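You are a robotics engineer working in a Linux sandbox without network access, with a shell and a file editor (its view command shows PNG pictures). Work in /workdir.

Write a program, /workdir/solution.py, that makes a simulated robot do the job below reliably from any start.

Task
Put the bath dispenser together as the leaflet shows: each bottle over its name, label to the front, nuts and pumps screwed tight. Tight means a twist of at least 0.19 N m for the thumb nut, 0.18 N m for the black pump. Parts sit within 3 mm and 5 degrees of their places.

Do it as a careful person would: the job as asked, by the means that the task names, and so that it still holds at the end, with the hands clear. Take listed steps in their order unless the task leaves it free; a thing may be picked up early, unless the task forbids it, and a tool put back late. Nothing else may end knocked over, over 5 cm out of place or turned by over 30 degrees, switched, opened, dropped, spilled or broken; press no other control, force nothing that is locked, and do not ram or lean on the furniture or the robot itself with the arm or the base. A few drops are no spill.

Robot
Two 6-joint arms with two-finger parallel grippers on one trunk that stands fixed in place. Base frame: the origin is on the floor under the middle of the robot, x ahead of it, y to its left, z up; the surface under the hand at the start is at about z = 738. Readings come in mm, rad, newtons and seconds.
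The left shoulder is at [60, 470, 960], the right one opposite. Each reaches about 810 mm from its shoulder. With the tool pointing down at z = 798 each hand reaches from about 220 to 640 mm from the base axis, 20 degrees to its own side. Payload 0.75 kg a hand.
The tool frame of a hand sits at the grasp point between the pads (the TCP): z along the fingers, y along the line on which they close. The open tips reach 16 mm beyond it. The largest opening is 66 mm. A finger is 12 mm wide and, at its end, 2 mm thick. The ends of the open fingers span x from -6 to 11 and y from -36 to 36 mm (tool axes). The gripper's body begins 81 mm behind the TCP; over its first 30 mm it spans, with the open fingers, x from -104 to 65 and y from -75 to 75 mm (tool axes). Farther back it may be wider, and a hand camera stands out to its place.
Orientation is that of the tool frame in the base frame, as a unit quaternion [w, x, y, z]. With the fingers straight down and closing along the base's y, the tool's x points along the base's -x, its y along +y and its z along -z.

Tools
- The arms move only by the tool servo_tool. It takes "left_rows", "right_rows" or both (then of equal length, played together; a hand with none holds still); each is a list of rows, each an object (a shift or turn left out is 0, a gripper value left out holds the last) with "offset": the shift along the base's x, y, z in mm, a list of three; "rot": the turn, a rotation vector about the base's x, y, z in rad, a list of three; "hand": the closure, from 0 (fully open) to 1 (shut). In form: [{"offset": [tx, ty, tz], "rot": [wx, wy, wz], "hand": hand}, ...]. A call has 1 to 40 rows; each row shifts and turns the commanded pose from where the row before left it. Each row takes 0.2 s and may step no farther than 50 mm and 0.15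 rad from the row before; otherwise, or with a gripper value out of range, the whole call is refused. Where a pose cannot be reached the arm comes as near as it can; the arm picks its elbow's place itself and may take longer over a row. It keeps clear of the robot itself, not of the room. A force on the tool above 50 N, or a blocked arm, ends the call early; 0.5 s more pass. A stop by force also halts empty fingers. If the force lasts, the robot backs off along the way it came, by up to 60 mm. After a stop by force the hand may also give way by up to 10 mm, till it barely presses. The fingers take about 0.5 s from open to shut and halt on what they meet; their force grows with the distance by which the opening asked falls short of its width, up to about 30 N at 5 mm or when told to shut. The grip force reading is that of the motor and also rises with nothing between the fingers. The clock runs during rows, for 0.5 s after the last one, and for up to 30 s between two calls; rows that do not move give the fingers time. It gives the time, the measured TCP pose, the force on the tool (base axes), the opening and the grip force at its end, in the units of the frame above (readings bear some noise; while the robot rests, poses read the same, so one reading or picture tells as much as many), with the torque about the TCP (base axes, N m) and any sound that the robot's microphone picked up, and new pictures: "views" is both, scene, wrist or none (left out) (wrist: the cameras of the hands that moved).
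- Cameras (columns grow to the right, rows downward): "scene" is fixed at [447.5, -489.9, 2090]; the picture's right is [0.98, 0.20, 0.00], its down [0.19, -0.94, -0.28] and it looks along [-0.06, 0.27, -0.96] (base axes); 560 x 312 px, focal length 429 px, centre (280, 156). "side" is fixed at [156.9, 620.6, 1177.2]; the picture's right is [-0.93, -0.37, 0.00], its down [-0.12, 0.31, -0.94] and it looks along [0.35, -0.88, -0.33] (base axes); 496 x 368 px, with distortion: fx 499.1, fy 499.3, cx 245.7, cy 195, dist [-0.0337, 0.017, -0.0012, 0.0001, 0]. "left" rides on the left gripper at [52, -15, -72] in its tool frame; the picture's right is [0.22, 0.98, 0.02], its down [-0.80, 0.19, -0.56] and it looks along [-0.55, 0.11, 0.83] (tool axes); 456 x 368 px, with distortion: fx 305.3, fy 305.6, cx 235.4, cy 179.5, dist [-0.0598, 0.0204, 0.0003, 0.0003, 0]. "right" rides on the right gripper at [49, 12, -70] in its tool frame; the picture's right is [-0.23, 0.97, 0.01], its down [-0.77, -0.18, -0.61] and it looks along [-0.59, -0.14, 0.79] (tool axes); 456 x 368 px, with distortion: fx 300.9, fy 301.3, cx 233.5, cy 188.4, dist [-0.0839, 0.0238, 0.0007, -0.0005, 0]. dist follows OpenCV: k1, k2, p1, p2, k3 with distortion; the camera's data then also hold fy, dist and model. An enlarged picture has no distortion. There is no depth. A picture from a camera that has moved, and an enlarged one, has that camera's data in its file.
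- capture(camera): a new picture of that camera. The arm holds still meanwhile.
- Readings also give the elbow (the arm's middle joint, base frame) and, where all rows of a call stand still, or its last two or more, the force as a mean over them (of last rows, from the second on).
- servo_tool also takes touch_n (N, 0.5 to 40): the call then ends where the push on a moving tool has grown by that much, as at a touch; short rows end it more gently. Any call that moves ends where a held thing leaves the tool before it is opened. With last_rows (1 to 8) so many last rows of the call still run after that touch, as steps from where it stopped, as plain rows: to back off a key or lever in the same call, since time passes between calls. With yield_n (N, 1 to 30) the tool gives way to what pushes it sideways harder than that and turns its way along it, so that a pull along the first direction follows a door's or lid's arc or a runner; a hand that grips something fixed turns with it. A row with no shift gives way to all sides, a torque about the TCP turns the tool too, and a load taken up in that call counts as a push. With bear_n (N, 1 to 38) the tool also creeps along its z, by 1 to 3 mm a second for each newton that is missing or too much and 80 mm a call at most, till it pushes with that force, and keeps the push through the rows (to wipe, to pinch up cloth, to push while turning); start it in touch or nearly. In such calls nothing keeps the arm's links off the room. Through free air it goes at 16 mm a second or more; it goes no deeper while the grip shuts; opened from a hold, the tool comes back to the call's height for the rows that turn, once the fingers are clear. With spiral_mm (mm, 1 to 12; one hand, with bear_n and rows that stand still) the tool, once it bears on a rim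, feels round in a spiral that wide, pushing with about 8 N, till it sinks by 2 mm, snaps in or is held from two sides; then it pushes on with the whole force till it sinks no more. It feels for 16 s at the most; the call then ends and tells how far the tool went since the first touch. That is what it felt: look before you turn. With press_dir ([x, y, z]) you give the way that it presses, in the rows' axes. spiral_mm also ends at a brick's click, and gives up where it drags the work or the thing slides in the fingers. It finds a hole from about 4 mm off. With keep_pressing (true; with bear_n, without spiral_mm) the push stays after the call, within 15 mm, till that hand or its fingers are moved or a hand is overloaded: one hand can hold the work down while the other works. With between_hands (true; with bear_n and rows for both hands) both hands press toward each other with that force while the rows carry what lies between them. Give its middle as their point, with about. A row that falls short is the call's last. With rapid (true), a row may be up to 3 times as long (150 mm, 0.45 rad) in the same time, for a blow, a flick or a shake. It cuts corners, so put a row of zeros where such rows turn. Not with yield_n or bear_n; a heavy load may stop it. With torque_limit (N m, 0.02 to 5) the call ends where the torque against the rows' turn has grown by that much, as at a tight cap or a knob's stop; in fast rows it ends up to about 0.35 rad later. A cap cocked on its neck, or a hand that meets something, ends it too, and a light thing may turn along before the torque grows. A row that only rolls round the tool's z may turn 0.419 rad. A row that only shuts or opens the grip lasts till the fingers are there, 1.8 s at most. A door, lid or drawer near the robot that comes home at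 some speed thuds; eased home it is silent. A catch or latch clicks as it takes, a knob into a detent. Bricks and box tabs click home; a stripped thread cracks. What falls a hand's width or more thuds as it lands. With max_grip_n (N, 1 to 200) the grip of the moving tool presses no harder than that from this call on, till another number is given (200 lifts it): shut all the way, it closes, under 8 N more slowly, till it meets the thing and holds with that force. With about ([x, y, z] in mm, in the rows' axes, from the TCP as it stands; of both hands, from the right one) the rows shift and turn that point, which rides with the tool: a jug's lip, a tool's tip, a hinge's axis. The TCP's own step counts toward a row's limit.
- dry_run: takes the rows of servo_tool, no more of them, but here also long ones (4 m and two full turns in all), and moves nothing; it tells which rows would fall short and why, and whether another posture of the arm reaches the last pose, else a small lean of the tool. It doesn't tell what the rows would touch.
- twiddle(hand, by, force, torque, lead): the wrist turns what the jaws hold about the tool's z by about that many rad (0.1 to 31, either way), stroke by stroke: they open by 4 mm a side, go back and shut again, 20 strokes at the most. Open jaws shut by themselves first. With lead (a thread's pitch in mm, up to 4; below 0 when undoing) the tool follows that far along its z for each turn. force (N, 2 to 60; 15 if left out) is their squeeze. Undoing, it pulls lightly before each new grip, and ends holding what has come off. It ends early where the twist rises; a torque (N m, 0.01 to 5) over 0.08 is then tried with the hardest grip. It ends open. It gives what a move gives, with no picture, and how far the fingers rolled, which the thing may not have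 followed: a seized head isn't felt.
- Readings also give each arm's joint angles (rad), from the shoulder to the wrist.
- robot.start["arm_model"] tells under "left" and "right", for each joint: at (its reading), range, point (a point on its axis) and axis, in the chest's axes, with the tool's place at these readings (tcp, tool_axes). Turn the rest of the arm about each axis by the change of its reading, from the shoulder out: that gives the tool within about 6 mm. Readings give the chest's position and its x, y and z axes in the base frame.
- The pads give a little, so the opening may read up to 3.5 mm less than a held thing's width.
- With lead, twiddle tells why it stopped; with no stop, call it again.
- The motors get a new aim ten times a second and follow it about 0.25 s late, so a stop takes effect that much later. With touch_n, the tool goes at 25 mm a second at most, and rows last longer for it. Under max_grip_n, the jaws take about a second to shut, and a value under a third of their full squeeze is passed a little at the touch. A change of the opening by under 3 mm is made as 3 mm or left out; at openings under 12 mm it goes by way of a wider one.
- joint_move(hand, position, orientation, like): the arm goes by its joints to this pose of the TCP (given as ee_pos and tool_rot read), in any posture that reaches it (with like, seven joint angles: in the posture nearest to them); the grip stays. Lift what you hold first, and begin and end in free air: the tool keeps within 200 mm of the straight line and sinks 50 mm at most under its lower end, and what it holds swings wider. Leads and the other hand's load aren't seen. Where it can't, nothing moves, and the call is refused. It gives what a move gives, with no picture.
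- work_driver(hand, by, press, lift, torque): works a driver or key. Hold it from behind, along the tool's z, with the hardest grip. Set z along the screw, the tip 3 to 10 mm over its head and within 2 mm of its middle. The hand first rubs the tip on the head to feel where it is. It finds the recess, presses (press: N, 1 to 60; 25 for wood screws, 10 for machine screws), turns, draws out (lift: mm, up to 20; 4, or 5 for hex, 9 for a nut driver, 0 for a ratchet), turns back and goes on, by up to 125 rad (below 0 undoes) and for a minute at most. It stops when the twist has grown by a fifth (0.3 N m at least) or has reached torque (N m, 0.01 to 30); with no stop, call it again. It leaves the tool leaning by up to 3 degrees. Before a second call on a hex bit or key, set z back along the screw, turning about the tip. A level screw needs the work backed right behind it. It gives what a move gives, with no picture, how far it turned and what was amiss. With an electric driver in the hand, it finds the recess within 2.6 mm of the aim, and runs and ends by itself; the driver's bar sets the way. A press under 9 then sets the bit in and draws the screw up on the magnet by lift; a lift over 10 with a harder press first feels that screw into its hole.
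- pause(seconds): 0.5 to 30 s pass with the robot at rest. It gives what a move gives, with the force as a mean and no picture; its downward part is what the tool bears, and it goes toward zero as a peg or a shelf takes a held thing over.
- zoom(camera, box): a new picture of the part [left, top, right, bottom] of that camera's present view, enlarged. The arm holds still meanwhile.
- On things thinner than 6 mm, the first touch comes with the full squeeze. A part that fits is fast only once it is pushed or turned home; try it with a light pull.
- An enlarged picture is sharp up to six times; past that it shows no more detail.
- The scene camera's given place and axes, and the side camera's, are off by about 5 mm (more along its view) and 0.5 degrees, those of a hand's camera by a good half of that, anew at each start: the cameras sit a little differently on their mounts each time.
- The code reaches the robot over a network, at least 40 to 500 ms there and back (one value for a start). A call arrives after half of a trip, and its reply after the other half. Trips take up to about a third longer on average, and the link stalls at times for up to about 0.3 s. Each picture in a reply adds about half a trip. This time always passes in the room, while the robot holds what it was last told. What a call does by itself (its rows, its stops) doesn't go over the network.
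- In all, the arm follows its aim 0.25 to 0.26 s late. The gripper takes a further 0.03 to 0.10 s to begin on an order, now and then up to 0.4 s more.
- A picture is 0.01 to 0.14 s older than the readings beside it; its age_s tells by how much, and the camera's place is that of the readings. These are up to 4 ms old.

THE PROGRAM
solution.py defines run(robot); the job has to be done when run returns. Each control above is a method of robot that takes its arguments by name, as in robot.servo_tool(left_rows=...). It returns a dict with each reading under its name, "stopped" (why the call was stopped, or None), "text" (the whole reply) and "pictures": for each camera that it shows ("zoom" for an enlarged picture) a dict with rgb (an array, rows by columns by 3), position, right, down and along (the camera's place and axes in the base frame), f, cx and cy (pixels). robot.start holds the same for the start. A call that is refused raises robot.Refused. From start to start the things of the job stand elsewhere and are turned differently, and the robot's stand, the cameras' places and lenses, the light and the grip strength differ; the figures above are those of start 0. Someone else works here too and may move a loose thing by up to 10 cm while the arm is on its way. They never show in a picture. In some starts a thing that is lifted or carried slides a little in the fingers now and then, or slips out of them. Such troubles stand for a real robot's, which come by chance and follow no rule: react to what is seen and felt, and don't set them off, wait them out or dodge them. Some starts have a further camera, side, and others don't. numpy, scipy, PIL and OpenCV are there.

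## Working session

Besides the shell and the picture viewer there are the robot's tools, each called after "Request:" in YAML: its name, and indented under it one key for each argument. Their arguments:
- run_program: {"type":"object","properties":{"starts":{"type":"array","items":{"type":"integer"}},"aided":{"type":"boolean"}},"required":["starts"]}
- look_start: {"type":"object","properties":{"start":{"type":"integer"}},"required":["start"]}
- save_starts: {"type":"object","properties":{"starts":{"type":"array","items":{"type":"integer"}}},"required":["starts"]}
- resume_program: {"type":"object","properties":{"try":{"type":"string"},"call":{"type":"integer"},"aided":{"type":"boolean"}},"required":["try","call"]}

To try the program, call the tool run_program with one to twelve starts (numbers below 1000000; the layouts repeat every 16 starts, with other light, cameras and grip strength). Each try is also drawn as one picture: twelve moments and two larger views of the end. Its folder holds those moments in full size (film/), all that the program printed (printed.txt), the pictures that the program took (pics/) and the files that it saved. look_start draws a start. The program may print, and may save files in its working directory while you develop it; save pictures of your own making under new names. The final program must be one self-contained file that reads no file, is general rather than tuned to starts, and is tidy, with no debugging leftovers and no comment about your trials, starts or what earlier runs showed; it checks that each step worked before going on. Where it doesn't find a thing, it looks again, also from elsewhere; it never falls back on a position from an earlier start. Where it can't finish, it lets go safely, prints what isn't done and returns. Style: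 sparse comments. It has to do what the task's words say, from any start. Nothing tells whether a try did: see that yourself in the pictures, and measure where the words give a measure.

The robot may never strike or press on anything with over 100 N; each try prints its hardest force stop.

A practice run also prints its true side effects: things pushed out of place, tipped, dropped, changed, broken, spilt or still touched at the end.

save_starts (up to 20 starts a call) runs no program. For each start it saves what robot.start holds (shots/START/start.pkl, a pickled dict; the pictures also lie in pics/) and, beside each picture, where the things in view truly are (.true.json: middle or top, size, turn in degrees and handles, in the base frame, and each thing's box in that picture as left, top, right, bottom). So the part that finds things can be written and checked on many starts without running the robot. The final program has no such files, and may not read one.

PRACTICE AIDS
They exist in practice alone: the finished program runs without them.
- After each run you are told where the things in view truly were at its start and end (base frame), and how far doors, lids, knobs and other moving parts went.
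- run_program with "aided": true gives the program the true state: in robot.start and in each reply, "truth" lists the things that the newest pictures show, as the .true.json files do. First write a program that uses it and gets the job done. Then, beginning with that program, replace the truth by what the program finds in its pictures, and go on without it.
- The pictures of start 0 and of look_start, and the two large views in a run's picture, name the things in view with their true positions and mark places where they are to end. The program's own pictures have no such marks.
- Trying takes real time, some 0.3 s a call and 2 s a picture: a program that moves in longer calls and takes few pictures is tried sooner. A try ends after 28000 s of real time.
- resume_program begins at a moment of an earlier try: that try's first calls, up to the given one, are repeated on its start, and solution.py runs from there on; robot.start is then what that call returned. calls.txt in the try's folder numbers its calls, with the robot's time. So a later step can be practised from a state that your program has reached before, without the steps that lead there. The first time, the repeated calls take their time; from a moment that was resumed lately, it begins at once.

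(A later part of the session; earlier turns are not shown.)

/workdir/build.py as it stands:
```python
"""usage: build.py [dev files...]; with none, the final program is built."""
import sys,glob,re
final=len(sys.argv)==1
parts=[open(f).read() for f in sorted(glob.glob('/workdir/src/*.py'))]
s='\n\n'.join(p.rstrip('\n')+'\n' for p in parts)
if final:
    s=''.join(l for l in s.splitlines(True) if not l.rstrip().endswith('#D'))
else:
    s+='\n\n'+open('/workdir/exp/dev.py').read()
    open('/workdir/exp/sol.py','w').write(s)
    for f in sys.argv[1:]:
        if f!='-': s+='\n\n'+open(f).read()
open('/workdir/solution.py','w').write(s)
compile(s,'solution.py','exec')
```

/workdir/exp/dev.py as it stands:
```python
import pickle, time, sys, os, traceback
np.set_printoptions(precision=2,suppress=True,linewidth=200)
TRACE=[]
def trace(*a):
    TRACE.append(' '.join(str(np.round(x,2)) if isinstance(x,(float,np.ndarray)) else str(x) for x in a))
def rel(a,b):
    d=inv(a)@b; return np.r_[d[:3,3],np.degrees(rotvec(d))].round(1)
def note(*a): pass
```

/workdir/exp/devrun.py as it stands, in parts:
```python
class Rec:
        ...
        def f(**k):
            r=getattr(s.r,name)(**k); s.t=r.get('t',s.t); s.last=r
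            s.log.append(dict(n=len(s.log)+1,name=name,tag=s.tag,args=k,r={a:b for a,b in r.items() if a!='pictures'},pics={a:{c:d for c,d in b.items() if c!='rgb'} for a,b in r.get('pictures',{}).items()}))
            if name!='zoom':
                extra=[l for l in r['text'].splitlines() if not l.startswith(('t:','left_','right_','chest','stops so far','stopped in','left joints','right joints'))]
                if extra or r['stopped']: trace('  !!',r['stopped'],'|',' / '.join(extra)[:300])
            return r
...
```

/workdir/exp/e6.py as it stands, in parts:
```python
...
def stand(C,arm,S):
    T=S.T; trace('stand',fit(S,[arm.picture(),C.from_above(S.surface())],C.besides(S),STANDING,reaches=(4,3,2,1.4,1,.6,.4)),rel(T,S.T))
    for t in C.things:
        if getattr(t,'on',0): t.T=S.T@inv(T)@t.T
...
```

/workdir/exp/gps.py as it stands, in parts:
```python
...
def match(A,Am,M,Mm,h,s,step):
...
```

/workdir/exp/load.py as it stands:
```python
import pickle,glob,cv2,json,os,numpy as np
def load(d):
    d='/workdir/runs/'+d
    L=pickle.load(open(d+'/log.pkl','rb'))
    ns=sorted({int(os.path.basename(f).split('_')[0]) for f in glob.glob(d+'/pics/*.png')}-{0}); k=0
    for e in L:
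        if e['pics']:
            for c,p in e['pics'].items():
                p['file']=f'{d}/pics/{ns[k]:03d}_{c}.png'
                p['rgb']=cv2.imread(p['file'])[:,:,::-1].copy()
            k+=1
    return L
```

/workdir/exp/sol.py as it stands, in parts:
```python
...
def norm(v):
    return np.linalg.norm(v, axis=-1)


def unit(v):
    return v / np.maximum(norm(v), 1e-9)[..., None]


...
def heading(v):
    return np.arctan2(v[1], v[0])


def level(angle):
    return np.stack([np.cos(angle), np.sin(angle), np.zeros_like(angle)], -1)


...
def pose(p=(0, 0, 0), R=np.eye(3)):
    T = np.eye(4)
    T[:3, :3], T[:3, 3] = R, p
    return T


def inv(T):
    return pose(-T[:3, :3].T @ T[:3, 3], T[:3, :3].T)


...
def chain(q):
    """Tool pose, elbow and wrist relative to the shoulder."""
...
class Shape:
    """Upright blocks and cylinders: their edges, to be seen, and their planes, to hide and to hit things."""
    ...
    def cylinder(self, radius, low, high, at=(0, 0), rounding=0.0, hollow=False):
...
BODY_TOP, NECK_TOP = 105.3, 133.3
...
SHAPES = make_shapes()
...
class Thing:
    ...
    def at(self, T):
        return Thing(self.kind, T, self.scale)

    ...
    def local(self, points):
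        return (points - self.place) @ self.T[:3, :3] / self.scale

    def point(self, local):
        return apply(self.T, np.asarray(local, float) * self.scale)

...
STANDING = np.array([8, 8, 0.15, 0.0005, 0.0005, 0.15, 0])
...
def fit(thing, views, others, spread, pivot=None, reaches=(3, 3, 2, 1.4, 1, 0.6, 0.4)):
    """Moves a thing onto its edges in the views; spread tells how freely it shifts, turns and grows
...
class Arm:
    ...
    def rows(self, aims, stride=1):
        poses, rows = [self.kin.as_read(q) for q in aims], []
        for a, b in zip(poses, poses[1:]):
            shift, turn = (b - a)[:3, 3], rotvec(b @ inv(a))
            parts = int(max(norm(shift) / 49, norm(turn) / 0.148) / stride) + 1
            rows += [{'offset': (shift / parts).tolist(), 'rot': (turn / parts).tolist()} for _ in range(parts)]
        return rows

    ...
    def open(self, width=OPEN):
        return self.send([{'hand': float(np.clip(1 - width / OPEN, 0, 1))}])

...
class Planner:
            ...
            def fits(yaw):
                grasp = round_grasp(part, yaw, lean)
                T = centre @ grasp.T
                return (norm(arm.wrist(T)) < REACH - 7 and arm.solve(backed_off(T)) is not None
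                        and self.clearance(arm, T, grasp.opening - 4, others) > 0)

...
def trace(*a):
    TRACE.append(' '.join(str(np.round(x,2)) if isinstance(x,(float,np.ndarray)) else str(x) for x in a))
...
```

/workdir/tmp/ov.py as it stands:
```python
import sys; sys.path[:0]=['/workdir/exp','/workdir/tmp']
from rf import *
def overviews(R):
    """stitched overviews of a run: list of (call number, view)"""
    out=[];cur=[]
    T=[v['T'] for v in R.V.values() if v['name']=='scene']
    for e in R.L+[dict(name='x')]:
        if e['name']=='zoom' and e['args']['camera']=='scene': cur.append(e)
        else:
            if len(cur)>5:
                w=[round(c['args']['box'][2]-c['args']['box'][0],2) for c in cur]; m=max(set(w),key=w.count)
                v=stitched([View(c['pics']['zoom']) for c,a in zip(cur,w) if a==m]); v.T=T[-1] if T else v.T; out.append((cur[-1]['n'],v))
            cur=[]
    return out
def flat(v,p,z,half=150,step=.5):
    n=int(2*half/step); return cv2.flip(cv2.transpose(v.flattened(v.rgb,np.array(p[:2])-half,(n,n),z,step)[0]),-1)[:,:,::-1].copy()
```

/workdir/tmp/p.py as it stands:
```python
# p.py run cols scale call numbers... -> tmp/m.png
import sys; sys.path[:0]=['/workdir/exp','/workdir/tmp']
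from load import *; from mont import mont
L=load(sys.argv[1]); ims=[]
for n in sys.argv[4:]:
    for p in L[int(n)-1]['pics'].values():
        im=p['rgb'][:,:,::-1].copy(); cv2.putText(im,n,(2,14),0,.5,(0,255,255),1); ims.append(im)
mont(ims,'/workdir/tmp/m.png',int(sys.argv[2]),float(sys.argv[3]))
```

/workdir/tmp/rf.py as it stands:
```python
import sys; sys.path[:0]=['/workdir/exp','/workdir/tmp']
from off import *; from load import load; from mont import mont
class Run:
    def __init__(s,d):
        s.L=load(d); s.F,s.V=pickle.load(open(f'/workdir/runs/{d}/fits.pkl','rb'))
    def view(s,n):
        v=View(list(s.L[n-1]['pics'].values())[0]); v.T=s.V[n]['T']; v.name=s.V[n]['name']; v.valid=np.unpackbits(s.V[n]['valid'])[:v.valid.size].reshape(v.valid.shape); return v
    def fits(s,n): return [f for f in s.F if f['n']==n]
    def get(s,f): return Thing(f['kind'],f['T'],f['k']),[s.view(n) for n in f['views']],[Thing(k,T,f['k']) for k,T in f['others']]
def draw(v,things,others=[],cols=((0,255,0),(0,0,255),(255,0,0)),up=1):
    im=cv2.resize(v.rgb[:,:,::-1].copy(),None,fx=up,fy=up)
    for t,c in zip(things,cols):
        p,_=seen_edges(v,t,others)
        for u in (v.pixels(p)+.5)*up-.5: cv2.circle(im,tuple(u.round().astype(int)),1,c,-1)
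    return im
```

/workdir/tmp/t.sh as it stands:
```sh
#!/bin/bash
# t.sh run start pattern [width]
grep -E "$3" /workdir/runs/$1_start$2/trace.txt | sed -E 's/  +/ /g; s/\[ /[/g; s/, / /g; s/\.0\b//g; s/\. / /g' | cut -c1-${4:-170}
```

```bash
cd /workdir
cat > tmp/pk.py <<'E'
import sys,re; sys.path[:0]=['/workdir/exp','/workdir/tmp']
from ov import *
SHAPES['neck']=Shape(1).cylinder(11.6,BODY_TOP+7,NECK_TOP).cylinder(7.4,0,NECK_TOP,hollow=True)
FREE=np.array([5,5,5,.0005,.0005,.0005,0])
for s in sys.argv[1:]:
    R=Run('023_start'+s); O=overviews(R); print('==',s)
    for l in open(f'runs/023_start{s}/trace.txt'):
        m=re.match(r'(\d+) \d+ PECK pump 10.6 \[(.*?)\] (\w+)',l)
        if not m: continue
        n=int(m[1]); aside=np.r_[list(map(float,m[2].split())),0]
        fs=[f for f in R.F if f['n']<n and f['kind']=='stand'][-1]; fp=[f for f in R.F if f['n']==fs['n']-2][0]
        pump,V,oth=R.get(fp); stand,VS,_=R.get(fs)
        b0=min([t for t in oth if t.kind=='bottle'],key=lambda t:norm((t.place-pump.place)[:2])); b=b0.at(fs['T']@inv(fs['T0'])@b0.T)
        bel=pump.place-b.place; out=level(heading(pump.place-V[0].eye)); Rr=np.array([out,np.cross(Z,out),Z])
        o2=[t for t in oth if t is not b0]
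        neck=Thing('neck',b.T,b.scale); r1=fit(neck,V[:1],o2+[pump],FREE,pose(neck.point(Z*125)))
        p1=pump.at(pump.T); r2=fit(p1,V[:1],oth,FREE)
        hand=p1.place-neck.place-bel
        ov=[o for c,o in O if c<n][-1]; S0=stand.at(fs['T0']); rest=[t for t in oth if t.kind!='stand']; fit(S0,[ov],rest,STANDING); nb=Thing('neck',b0.T,b0.scale); fit(nb,[ov],o2,FREE*(1,1,.01,1,1,1,1)); loc=S0.local(nb.place)
        S1=stand.at(fs['T']); fit(S1,VS[1:],rest+[pump],STANDING); p2=pump.at(pump.T); r3=fit(p2,V[1:],oth,FREE*(1,1,.01,1,1,1,1))
        sc=p2.place-S1.point(loc)-bel
        print(n,m[3][0],'aside',(Rr@aside)[:2].round(1),'hand',(Rr@(hand+aside)).round(1),'%.2f %d'%r1,'scene',(Rr@(sc+aside))[:2].round(1),r3[1],'bottle',(loc-stand.at(fs['T0']).local(b0.place))[:2].round(1),'dip %.0f'%np.degrees(np.arcsin(unit(V[0].eye-neck.point(Z*133))[2])))
E
python3 build.py -; python3 tmp/pk.py 47 39 34 42 46 | sed -E 's/ +/ /g; s/\[ /[/g; s/\. / /g'
```

```text
== 47
661 F aside [0 0.] hand [-0.3 0.4 0.3] 0.58 156 scene [0.7 0.5] 0 bottle [0.9 0.2] dip 28
672 F aside [0 0.] hand [-0 0.2 0.4] 0.57 179 scene [0.7 0.6] 0 bottle [0.9 0.3] dip 29
680 F aside [0.8 -1.3] hand [-0.2 -1.1 0.7] 0.65 115 scene [1.5 -0.6] 0 bottle [0.9 0.3] dip 27
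693 T aside [0.1 1.5] hand [-0.2 1.8 0.5] 0.56 167 scene [0.8 2.1] 0 bottle [0.9 0.3] dip 32
925 T aside [0 0.] hand [1 -0.2 -0.6] 0.66 169 scene [0.2 0.1] 0 bottle [0.3 -0.1] dip 44
1085 F aside [0 0.] hand [0.3 0.2 0.8] 0.61 146 scene [1.1 0.2] 0 bottle [1.2 -0.2] dip 31
1093 F aside [0 0.] hand [-0.9 0.4 0.8] 0.64 134 scene [0.9 0.6] 0 bottle [1.2 -0.2] dip 28
1101 F aside [0.8 -1.3] hand [-0.3 -0.9 0.8] 0.64 139 scene [1.9 -1 ] 0 bottle [1.2 -0.2] dip 28
1112 F aside [0 1.5] hand [-0.9 1.7 0.4] 0.62 171 scene [1 2.] 0 bottle [1.2 -0.2] dip 28
1123 F aside [-0.9 -1.2] hand [-0.9 -0.7 0.6] 0.61 170 scene [0.1 -0.8] 0 bottle [1.2 -0.2] dip 28
1132 F aside [1.4 0.4] hand [0.7 1.2 0.5] 0.61 173 scene [2.5 0.8] 0 bottle [1.2 -0.2] dip 28
1142 F aside [-1.4 0.5] hand [-2.6 1.3 0.8] 0.62 146 scene [-0.5 1.1] 0 bottle [1.2 -0.2] dip 28
1154 F aside [1.7 -2.5] hand [0.7 -1.9 0.6] 0.64 157 scene [2.7 -2 ] 0 bottle [1.2 -0.1] dip 26
1163 F aside [-0.4 3 ] hand [-1.9 3.6 0.4] 0.62 174 scene [0.6 3.4] 0 bottle [1.2 -0.1] dip 29
1173 F aside [-0.9 -2.9] hand [-3 -1.7 0.3] 0.62 137 scene [-0.2 -1.8] 0 bottle [1.2 -0.1] dip 25
1183 F aside [2 2.2] hand [0.1 3 0.6] 0.61 163 scene [2.9 3 ] 0 bottle [1.2 -0.1] dip 27
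1193 F aside [-2.8 -1.1] hand [-4.9 -0.1 0.8] 0.63 140 scene [-1.8 -0.6] 0 bottle [1.2 -0.1] dip 27
1202 F aside [3 -0.2] hand [1 0.8 2.7] 0.57 97 scene [4 0.3] 0 bottle [1.2 -0.1] dip 25
1211 F aside [-2.6 1.5] hand [-4.9 2.6 0.7] 0.64 143 scene [-1.4 1.8] 0 bottle [1.2 -0.1] dip 27
1404 F aside [0 0.] hand [-1.6 -0.3 0.4] 0.68 179 scene [-1.8 -0.2] 35 bottle [-0.4 1.9] dip 9
1413 T aside [0 0.] hand [-0.3 -0.5 0.2] 0.62 180 scene [-1.8 -0.3] 34 bottle [-0.4 1.9] dip 5
== 39
1018 F aside [0 0.] hand [-0.3 -0.4 1.1] 0.72 145 scene [0.1 0.4] 61 bottle [-0.4 -0.5] dip 29
1025 T aside [0 0.] hand [-0.3 -0.4 1 ] 0.67 138 scene [0.1 -0.9] 64 bottle [-0.4 -0.5] dip 26
1319 F aside [0 0.] hand [-0 -0.3 1 ] 0.71 107 scene [-0.7 0.1] 34 bottle [-0.7 -0.3] dip 42
1330 F aside [0 0.] hand [0.9 -0.2 -0.3] 0.70 153 scene [-0.1 -0.9] 35 bottle [-0.7 -0.3] dip 42
1344 F aside [1 -1.1] hand [1.4 -1.4 -0.5] 0.69 119 scene [0.8 -1.9] 33 bottle [-0.7 -0.3] dip 38
1352 T aside [-0.2 1.5] hand [0.2 1.2 0.1] 0.62 125 scene [-0.2 0.7] 36 bottle [-0.7 -0.3] dip 37
1701 F aside [0 0.] hand [-0.7 0.5 2 ] 0.66 94 scene [-1 0.9] 27 bottle [-0.4 -0 ] dip 55
1709 T aside [0 0.] hand [0.4 0.3 -0.4] 0.54 108 scene [-0.2 -0.7] 24 bottle [-0.4 -0.1] dip 53
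== 34
902 F aside [0 0.] hand [-1.3 -0.1 1.6] 0.68 144 scene [-0.2 0.1] 46 bottle [-0.1 -0.2] dip 25
917 F aside [0 0.] hand [-1.2 0 1.3] 0.64 142 scene [-0.3 0.3] 52 bottle [-0.1 -0.2] dip 22
929 F aside [1.2 -0.9] hand [-0.1 -0.7 1.2] 0.63 144 scene [0.7 -0.4] 49 bottle [-0.1 -0.2] dip 22
939 F aside [-0.4 1.4] hand [-1.6 1.5 1.2] 0.63 126 scene [-0.6 1.8] 45 bottle [-0.1 -0.2] dip 21
948 T aside [-0.5 -1.4] hand [-1.8 -1.4 1.3] 0.56 64 scene [-0.9 -1.2] 45 bottle [-0.1 -0.2] dip 19
1148 T aside [0 0.] hand [0 -0.4 0.9] 0.76 139 scene [0 -1.8] 28 bottle [-0.2 -0.3] dip 41
1411 T aside [0 0.] hand [1.5 0.6 0 ] 0.47 63 scene [0.4 0.2] 0 bottle [0.5 -0.1] dip 56
== 42
716 T aside [0 0.] hand [0.1 -0.9 1.1] 0.76 110 scene [-3.4 -1.5] 0 bottle [-0.2 -1.3] dip 36
977 F aside [0 0.] hand [0.9 0.1 0.2] 0.70 141 scene [-0.1 -0.4] 0 bottle [0 -0.3] dip 45
988 T aside [0 0.] hand [0.7 0.2 -0.7] 0.62 100 scene [-0.1 -0.3] 0 bottle [0 -0.3] dip 43
1158 T aside [0 0.] hand [0.2 -0.1 0 ] 0.63 109 scene [-1 -0.9] 0 bottle [-1.1 -0.1] dip 59
== 46
1083 T aside [0 0.] hand [0.1 -0.2 -0.2] 0.53 135 scene [0 0.3] 0 bottle [0.1 0.3] dip 47
1302 F aside [0 0.] hand [1.1 -0.2 -2.6] 0.54 83 scene [-1.1 -0.2] 0 bottle [-1 0.3] dip 58
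1310 T aside [0 0.] hand [0.9 -0.3 -2.4] 0.44 67 scene [-1.3 -0.1] 0 bottle [-1 0.3] dip 56
1419 F aside [0 0.] hand [0.9 -0 -3.2] 0.55 68 scene [-0.5 -0.3] 0 bottle [-0.6 0.3] dip 68
1428 F aside [0 0.] hand [0.8 -0.2 0.4] 0.00 0 scene [-0.5 -0.2] 0 bottle [-0.6 0.3] dip 66
1437 F aside [0.8 -1.3] hand [1.8 -1.3 0 ] 0.45 54 scene [0.2 -1.4] 0 bottle [-0.7 0.3] dip 65
1448 F aside [0.1 1.5] hand [1 1.5 0.3] 0.45 61 scene [-1.2 -1.1] 0 bottle [-2 -2.2] dip 63
1460 F aside [-1 -1.1] hand [0.2 -1.3 -4 ] 0.52 75 scene [-1.9 -3.9] 0 bottle [-1.7 -2.2] dip 63
1470 F aside [1.5 0.3] hand [2.6 0.2 -0.9] 0.41 57 scene [0.9 0.1] 0 bottle [-0.7 0.3] dip 62
1480 T aside [-1.4 0.6] hand [-0 0.5 0.7] 0.52 53 scene [-2.5 -2.2] 0 bottle [-1.9 -2.1] dip 58
```

```bash
cd /workdir && cat > tmp/pk2.py <<'E'
import sys,re; sys.path[:0]=['/workdir/exp','/workdir/tmp']
from sol import *
for s in sys.argv[1:]:
    L=pickle.load(open(f'runs/023_start{s}/log.pkl','rb')); F,_=pickle.load(open(f'runs/023_start{s}/fits.pkl','rb')); print('==',s)
    for l in open(f'runs/023_start{s}/trace.txt'):
        m=re.match(r'(\d+) \d+ PECK pump 10.6 \[(.*?)\] (\w+) \[(.*?)\]',l)
        if not m: continue
        n=int(m[1]); off=np.array(list(map(float,m[4].split())))[:3]; fp=[f for f in F if f['n']<n and f['kind']=='pump'][-1]; off=fp['T'][:3,:3]@off
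        h='right' if 'right_rows' in L[n-1]['args'] else 'left'; sd=1 if h=='right' else -1
        P=np.array([e['r'][h+'_ee_pos'] for e in L[n-5:n] if e['name']=='servo_tool']); out=level(heading(P[-1]-(60,-470*sd,0))); Rr=np.array([out,np.cross(Z,out),Z])
        q=np.array(L[n-1]['r'][h+'_joint angles'])[[0,1,3,4,5,6]]
        print(n,m[3][0],'W%.0f'%norm(chain(q)[2]),*[(Rr@(p-P[-1]+off)).round(1) for p in P[-4:]])
E
python3 tmp/pk2.py 47 39 46 | sed -E 's/ +/ /g; s/\[ /[/g; s/\. / /g'; python3 tmp/p.py 023_start47 4 0.8 1087 1089 1095 1213
```

```text
== 47
661 F W563 [0 -0.3 3.2] [0.6 -0.1 3.7] [1.6 -0.6 1 ] [2.5 -0.8 0.6]
672 F W562 [1 0 5.3] [-1 1.3 -1 ] [0 0.8 -1.1] [0.1 0.3 -1.1]
680 F W577 [0.6 -0.8 4 ] [1.6 -1 0.7] [1.9 -0.9 0.7]
693 T W576 [-0.6 -1.8 4.6] [0.6 -0.6 3.7] [-0.1 0.1 -2.7] [-0.3 -0.2 -7.2]
925 T W556 [0.2 0.3 5.5] [-2.1 -0.2 0.2] [0 -0.4 0.1] [-0.6 -0.4 -9.2]
1085 F W466 [1.4 0.5 6.4] [0.4 0.2 0.1] [1.1 0.1 0.2] [2.1 -0.1 0.2]
1093 F W463 [1 0.7 5.3] [0.5 0.3 0.3] [0.9 0.1 0.4]
1101 F W465 [1.2 -0.2 5.2] [1.3 -1.1 1.5] [1.6 -0.7 1.3]
1112 F W464 [0.3 -0 5.8] [-0.2 0.2 0.5] [0.7 -0.6 0.7] [3 -2.4 1 ]
1123 F W466 [1.6 0.5 7.4] [0.7 0.4 1 ] [2.8 0.2 1.4] [4.8 0.4 1.5]
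1132 F W464 [-0.2 -0.3 4.6] [1 -0.2 3.6] [2 0.1 1.5] [2.2 -0.1 1.4]
1142 F W461 [-0 -0.1 7.3] [-1.6 0.1 0.7] [-0.2 -1 0.5] [1.9 -1.8 0.6]
1154 F W465 [0.2 1.1 4.7] [0.1 -0.4 4.2] [0.9 -1.3 1.7] [2.2 -0.9 1.5]
1163 F W459 [2.4 -3.2 8.7] [0.6 0.3 4.8] [0.5 -0.2 1.1] [1.5 -0.5 1.3]
1173 F W461 [1.7 -1.6 8.4] [0.1 0 5 ] [-0.4 -0.2 0.9] [1.1 -0.1 1 ]
1183 F W463 [1.5 0.3 7.4] [0.8 -0.1 0.6] [1.2 -0.4 0.6] [1.7 -0.6 0.5]
1193 F W461 [1.3 -0.2 7.3] [0.5 -0.9 0.3] [2.2 -0.5 0.1] [3.8 -0.2 0.2]
1202 F W465 [-0.3 -2 5.3] [1.4 -0.6 6.2] [1.8 -0.3 1.1] [2.3 -0.5 0.8]
1211 F W459 [1.2 0.1 6.9] [-0.3 -0.4 0.7] [0.3 -1.1 0.4] [1.3 -1 0.4]
1404 F W541 [0.1 0.2 6.3] [0.5 0.3 -0.6] [1.2 0.3 -0.8] [2 0.1 -0.9]
1413 T W541 [-2.3 -0.1 4.4] [-0.9 -0.9 11.2] [-1.6 -1.4 5.5] [-3.1 -1.5 -4.8]
== 39
1018 F W560 [0.2 -0 6.4] [0.9 -0.5 -0.8] [1 -0.3 -1.9] [2.2 -0.4 -2 ]
1025 T W554 [-3.3 -0.5 10 ] [-5 0.6 -4 ]
1319 F W560 [0.5 -0.1 6.8] [1 -0.2 1.7] [1.3 -0.5 -0.8] [2.5 -0.1 -0.8]
1330 F W556 [1 -0.2 6.8] [1 0.2 -0 ] [1.8 0.4 -0.2] [2.7 0.7 -0.3]
1344 F W553 [0.5 -0.5 6.1] [-0.1 -0.4 -0.4] [0.5 -0.5 -0.6] [1.7 0 -0.9]
1352 T W546 [1.4 0.8 6.5] [-0.2 -0.3 5.9] [-1.3 -1.7 -5.3]
1701 F W559 [-0 -1 6.1] [1.1 0.4 5 ] [2.2 0.7 1.7] [2.5 0.7 -0.6]
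1709 T W555 [0 0.3 6.8] [-1.1 0.7 -3 ] [-1.9 -0.1 -8.2]
== 46
1083 T W549 [0.3 -0.5 5.6] [-0.3 -0.5 -2 ] [-0.5 -0.5 -5.6]
1302 F W548 [1.2 0.4 5.6] [0.5 1 0.3] [0.8 1 0.2] [1.3 0.7 0.1]
1310 T W544 [-0 -0.6 7.8] [-0.5 -1.1 -0.1] [-2 -0.7 -7.2]
1419 F W535 [1.3 -0.3 5.5] [0.6 -0.4 0.4] [0.6 -0.4 0.3] [1.1 -0.4 -0.1]
1428 F W529 [1.1 0.5 6.6] [-0.3 0.9 0.4] [-0.3 0.9 0.4] [0.8 0.5 -0.2]
1437 F W523 [1.7 -0.1 9.2] [0.5 0.5 5.1] [0.1 0.6 0.7] [0.1 0.6 0.6]
1448 F W523 [0.7 -0.5 6 ] [0.2 -0.2 0.5] [0.6 -0.3 0.4] [1 -0.2 0.4]
1460 F W521 [0.3 -0.7 5.8] [0.1 1.3 0.7] [0.9 1.4 -0 ] [1.8 1.5 -1 ]
1470 F W505 [0.7 -0.9 5.8] [0.1 -0.4 0.3] [0.4 -0.3 0.1] [1.3 -0.4 -1.3]
1480 T W488 [-2.6 -3.4 7 ] [-2.3 -2.7 7.3] [-3.5 -2.6 -1.1] [-4.2 -2.7 -6.8]
```

View /workdir/tmp/m.png

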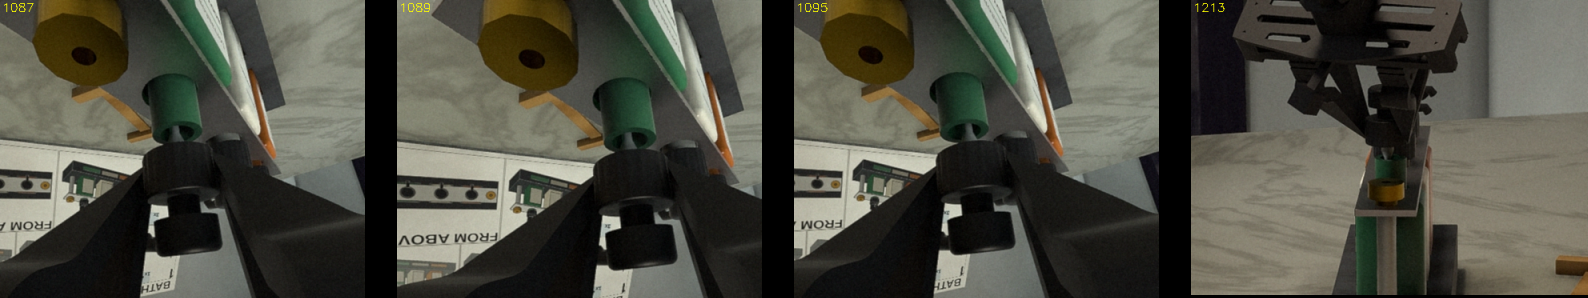

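```bash
cd /workdir; tmp/t.sh 023 45 "locate|lower|gripped" 120 | awk '$1>430 && $1<500'; python3 - <<'E'
import pickle
L=pickle.load(open('/workdir/runs/023_start45/log.pkl','rb'))
last=None
for e in L[430:510]:
    for t in e['r'].get('truth',[]):
        if 'nut' in t['name'] and t['centre'][1]>0:
            k=(t['centre'],t['yaw'],t['tilt'],t['foot_top_z'],{a:b for a,b in t.items() if a not in('name','centre','yaw','tilt','foot_top_z','size','box','boxes')})
            if k[:4]!=last: print(e['n'],str(k)[:200])
            last=k[:4]
E
python3 tmp/p.py 023_start45 4 0.7 453 466 485 492
```

```text
431 648 locate nut 0.81 [-0.1 0 -0 0 -0 5.8]
434 653 gripped nut 25.5 25.49 [-0.2 0.6 -0.4 -0.2 0 0.1]
437 655 locate nut 0.93 [-0.4 0.3 0.2 0.3 0.2 0 ]
440 665 locate nut 0.98 [0.4 -0.3 0.1 -0.3 -0.1 -0 ]
442 665 locate stand 0.58 [0.2 -0 0 0 -0 0.1]
447 673 lower -0.1 owed 0 [-1.5 -2.8 1.5]
448 675 lower 12 owed 5.8 [-11.8 -18.3 3.4]
449 676 lower 11.9 owed 13.7 [-11.6 -15.7 10.1]
454 680 locate nut 0.95 [-0.2 0.2 -0 -0 -0 1.5]
458 696 locate nut 0.96 [0.7 -0.1 -0 -0 -0 -0 ]
468 717 locate nut 0.95 [0.3 -0.3 0.4 0 0 0 ]
475 736 locate nut 0.95 [-0.4 -0.6 0.2 -0 -0 -0 ]
487 750 locate nut 0.95 [0.4 0.4 -0.6 0 -0 -0 ]
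494 761 locate nut 0.95 [0.3 -0.1 -0.2 -0 -0 -0 ]
438 ([456.0, 75.0, 911.0], -76.0, 1, [903.0, 920.0], {})
443 ([458.0, 74.0, 895.0], -76.0, 1, [887.0, 904.0], {})
444 ([460.0, 73.0, 896.0], -77.0, 1, [888.0, 904.0], {})
445 ([458.0, 76.0, 900.0], -77.0, 1, [892.0, 909.0], {})
446 ([458.0, 76.0, 900.0], -77.0, 1, [891.0, 908.0], {})
447 ([458.0, 74.0, 890.0], -77.0, 0, [882.0, 898.0], {})
448 ([457.0, 74.0, 888.0], -76.0, 0, [879.0, 896.0], {})
463 ([458.0, 74.0, 888.0], -75.0, 0, [879.0, 896.0], {})
464 ([457.0, 74.0, 887.0], 106.0, 0, [879.0, 895.0], {})
470 ([458.0, 74.0, 887.0], 109.0, 0, [879.0, 895.0], {})
471 ([458.0, 74.0, 887.0], -70.0, 0, [878.0, 895.0], {})
482 ([457.0, 75.0, 887.0], -69.0, 0, [878.0, 895.0], {})
483 ([457.0, 75.0, 887.0], -81.0, 0, [878.0, 895.0], {})
484 ([457.0, 75.0, 887.0], -80.0, 0, [878.0, 895.0], {})
490 ([457.0, 75.0, 887.0], -86.0, 0, [878.0, 895.0], {})
497 ([457.0, 75.0, 887.0], -91.0, 0, [878.0, 895.0], {})
```

View /workdir/tmp/m.png

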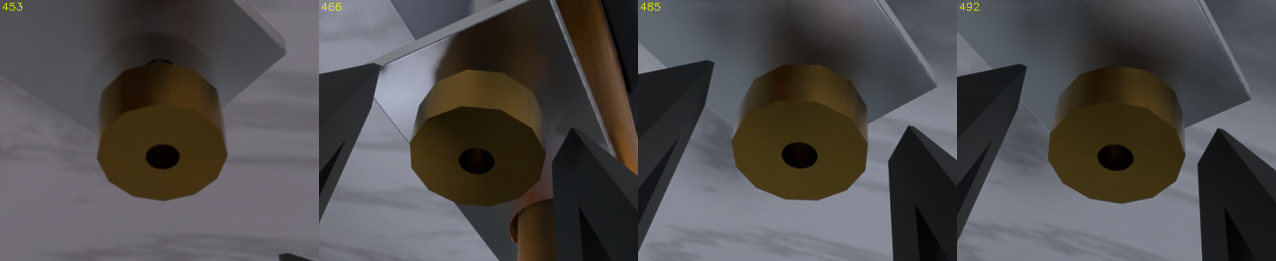

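```bash
cd /workdir && python3 - <<'E'
import sys; sys.path[:0]=['exp']
from sol import *
L=pickle.load(open('/workdir/runs/023_start45/log.pkl','rb'))
for e in L[461:498]:
    if e['name']=='zoom': continue
    r=e['r']; rows=e['args']['left_rows']
    if 'hand' in rows[0] or 'torque_limit' in e['args']:
        q=np.array(r['left_joint angles'])[[0,1,3,4,5,6]]
        print(e['n'],len(rows),rows[0].get('hand','turn') if 'hand' not in rows[0] else round(rows[0]['hand'],1),q,'W%.0f'%norm(chain(q)[2]),r['left_contact_force'],r['left_ft_torque'],r['left_grip_width'],(r['stopped'] or '')[11:18])
E
for s in 34 39 42 46 47; do grep -h -B40 SCREWED runs/023_start$s/trace.txt | grep -E "stroke|SCREWED" | awk '{if($3=="SCREWED") printf "| "; else printf "%s%s:%s/%s ",substr($4,1,1),substr($5,1,1),$6,$9}'; echo; done
```

```text
463 1 1.0 [ 0.84  0.85  0.78 -0.17  1.53  1.63] W580 [18.6, -22.8, 0.3] [0.26, 0.16, 0.06] 24.4 
464 32 turn [ 0.74  0.85  0.77  0.11  1.53 -1.61] W581 [-15.0, 13.2, -1.2] [-0.25, -0.14, 0.08] 24.4 
465 1 0.4 [ 0.74  0.85  0.77  0.1   1.54 -1.61] W581 [-17.5, 15.3, -3.2] [-0.22, -0.11, 0.05] 41.5 
470 1 1.0 [ 0.84  0.85  0.76 -0.18  1.54  1.63] W582 [0.2, 0.8, -1.3] [-0.32, -0.17, -0.02] 24.1 
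471 32 turn [ 0.74  0.85  0.76  0.11  1.54 -1.62] W582 [-17.1, 15.6, 0.1] [-0.62, -0.66, 0.07] 23.8 
472 1 0.4 [ 0.74  0.86  0.76  0.11  1.55 -1.62] W582 [-10.3, 10.4, -0.9] [-0.14, -0.04, 0.01] 41.8 
482 1 1.0 [ 0.84  0.86  0.76 -0.17  1.54  1.63] W582 [-15.2, 17.1, 0.2] [-0.25, -0.09, -0.04] 23.8 
483 32 turn [ 0.84  0.82  0.83 -0.17  1.48  1.42] W575 [-7.9, 9.1, 0.0] [0.29, 0.07, -0.11] 23.8 row 4 (
484 1 0.4 [ 0.84  0.82  0.83 -0.17  1.48  1.44] W575 [-9.0, 10.7, -2.3] [-0.26, -0.05, -0.08] 41.8 
489 1 1.0 [ 0.84  0.85  0.78 -0.17  1.53  1.63] W580 [-11.0, 12.3, -0.4] [-0.18, -0.02, 0.0] 25.2 
490 40 turn [ 0.84  0.83  0.81 -0.17  1.5   1.54] W577 [7.8, -9.6, 2.3] [0.39, 0.11, -0.01] 24.9 row 11 
491 1 0.4 [ 0.84  0.83  0.81 -0.17  1.5   1.54] W577 [3.4, -3.4, 1.6] [0.04, 0.13, 0.03] 40.9 
496 1 1.0 [ 0.84  0.84  0.79 -0.17  1.52  1.63] W579 [-8.5, 10.0, 0.6] [-0.17, -0.06, -0.01] 25.2 
497 40 turn [ 0.84  0.83  0.82 -0.17  1.49  1.54] W577 [3.8, -3.0, 0.8] [0.21, 0.4, 0.04] 25.2 row 10 
498 1 0.4 [ 0.84  0.83  0.82 -0.17  1.49  1.54] W577 [8.0, -9.3, 2.7] [0.27, 0.09, 0.02] 41.2 
nl:121/0.12 nl:120/0.12 nl:71/0.12 nl:22/0.26 nl:0/0.26 nl:0/0.26 | nr:25/0.26 nr:26/0.26 nr:26/0.26 nr:205/0.15 nr:1/0.26 nr:3/0.26 | pl:110/0.12 pl:120/0.12 pl:110/0.12 pl:64/0.12 pl:20/0.26 pl:-0/0.26 pl:1/0.26 | pr:55/0.15 pr:21/0.15 pr:1/0.26 pr:1/0.26 | pr:25/0.26 pr:26/0.26 pr:170/0.15 pr:37/0.15 pr:6/0.26 pr:0/0.26 | 
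nl:0/0.26 nl:25/0.26 nl:1/0.26 nl:25/0.26 nl:2/0.26 nl:0/0.26 | nr:215/0.09 nr:215/0.09 nr:215/0.09 nr:103/0.09 nr:5/0.26 nr:5/0.26 | pl:40/0.15 pl:100/0.15 pl:13/0.15 pl:24/0.26 pl:24/0.26 pl:2/0.26 pl:2/0.26 | pr:3/0.09 pr:2/0.26 pr:9/0.26 | pr:70/0.15 pr:43/0.15 pr:22/0.26 pr:1/0.26 pr:0/0.26 | 
nl:215/0.09 nl:215/0.09 nl:215/0.09 nl:124/0.09 nl:11/0.26 nl:11/0.26 | nr:215/0.09 nr:215/0.09 nr:215/0.09 nr:215/0.09 nr:127/0.09 nr:21/0.26 nr:19/0.26 | pl:26/0.26 pl:25/0.26 pl:120/0.18 pl:85/0.18 pl:0/0.26 pl:3/0.26 | pr:110/0.09 pr:140/0.09 pr:13/0.09 pr:23/0.26 pr:0/0.26 pr:2/0.26 | pr:215/0.09 pr:215/0.09 pr:215/0.09 pr:64/0.09 pr:21/0.26 pr:0/0.26 | 
nr:60/0.09 nr:60/0.09 nr:17/0.09 nr:24/0.26 nr:13/0.26 nr:15/0.26 | nr:24/0.26 nr:25/0.26 nr:1/0.26 nr:25/0.26 nr:5/0.26 nr:1/0.26 | pr:5/0.12 pr:26/0.26 pr:25/0.26 pr:25/0.26 pr:1/0.15 pr:4/0.26 pr:2/0.26 | pr:215/0.09 pr:214/0.09 pr:177/0.09 pr:1/0.26 pr:0/0.26 | pr:214/0.09 pr:215/0.09 pr:182/0.09 pr:2/0.26 pr:2/0.26 | 
nl:215/0.09 nl:215/0.09 nl:215/0.09 nl:105/0.09 nl:12/0.26 nl:15/0.26 | nr:214/0.09 nr:214/0.09 nr:214/0.09 nr:214/0.09 nr:97/0.09 nr:12/0.26 nr:12/0.26 | pl:25/0.26 pl:25/0.26 pl:115/0.15 pl:169/0.15 pl:1/0.15 pl:11/0.26 pl:0/0.26 | pr:100/0.09 pr:110/0.09 pl:120/0.09 pr:36/0.09 pr:24/0.26 pr:0/0.26 pr:1/0.26 | 
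```

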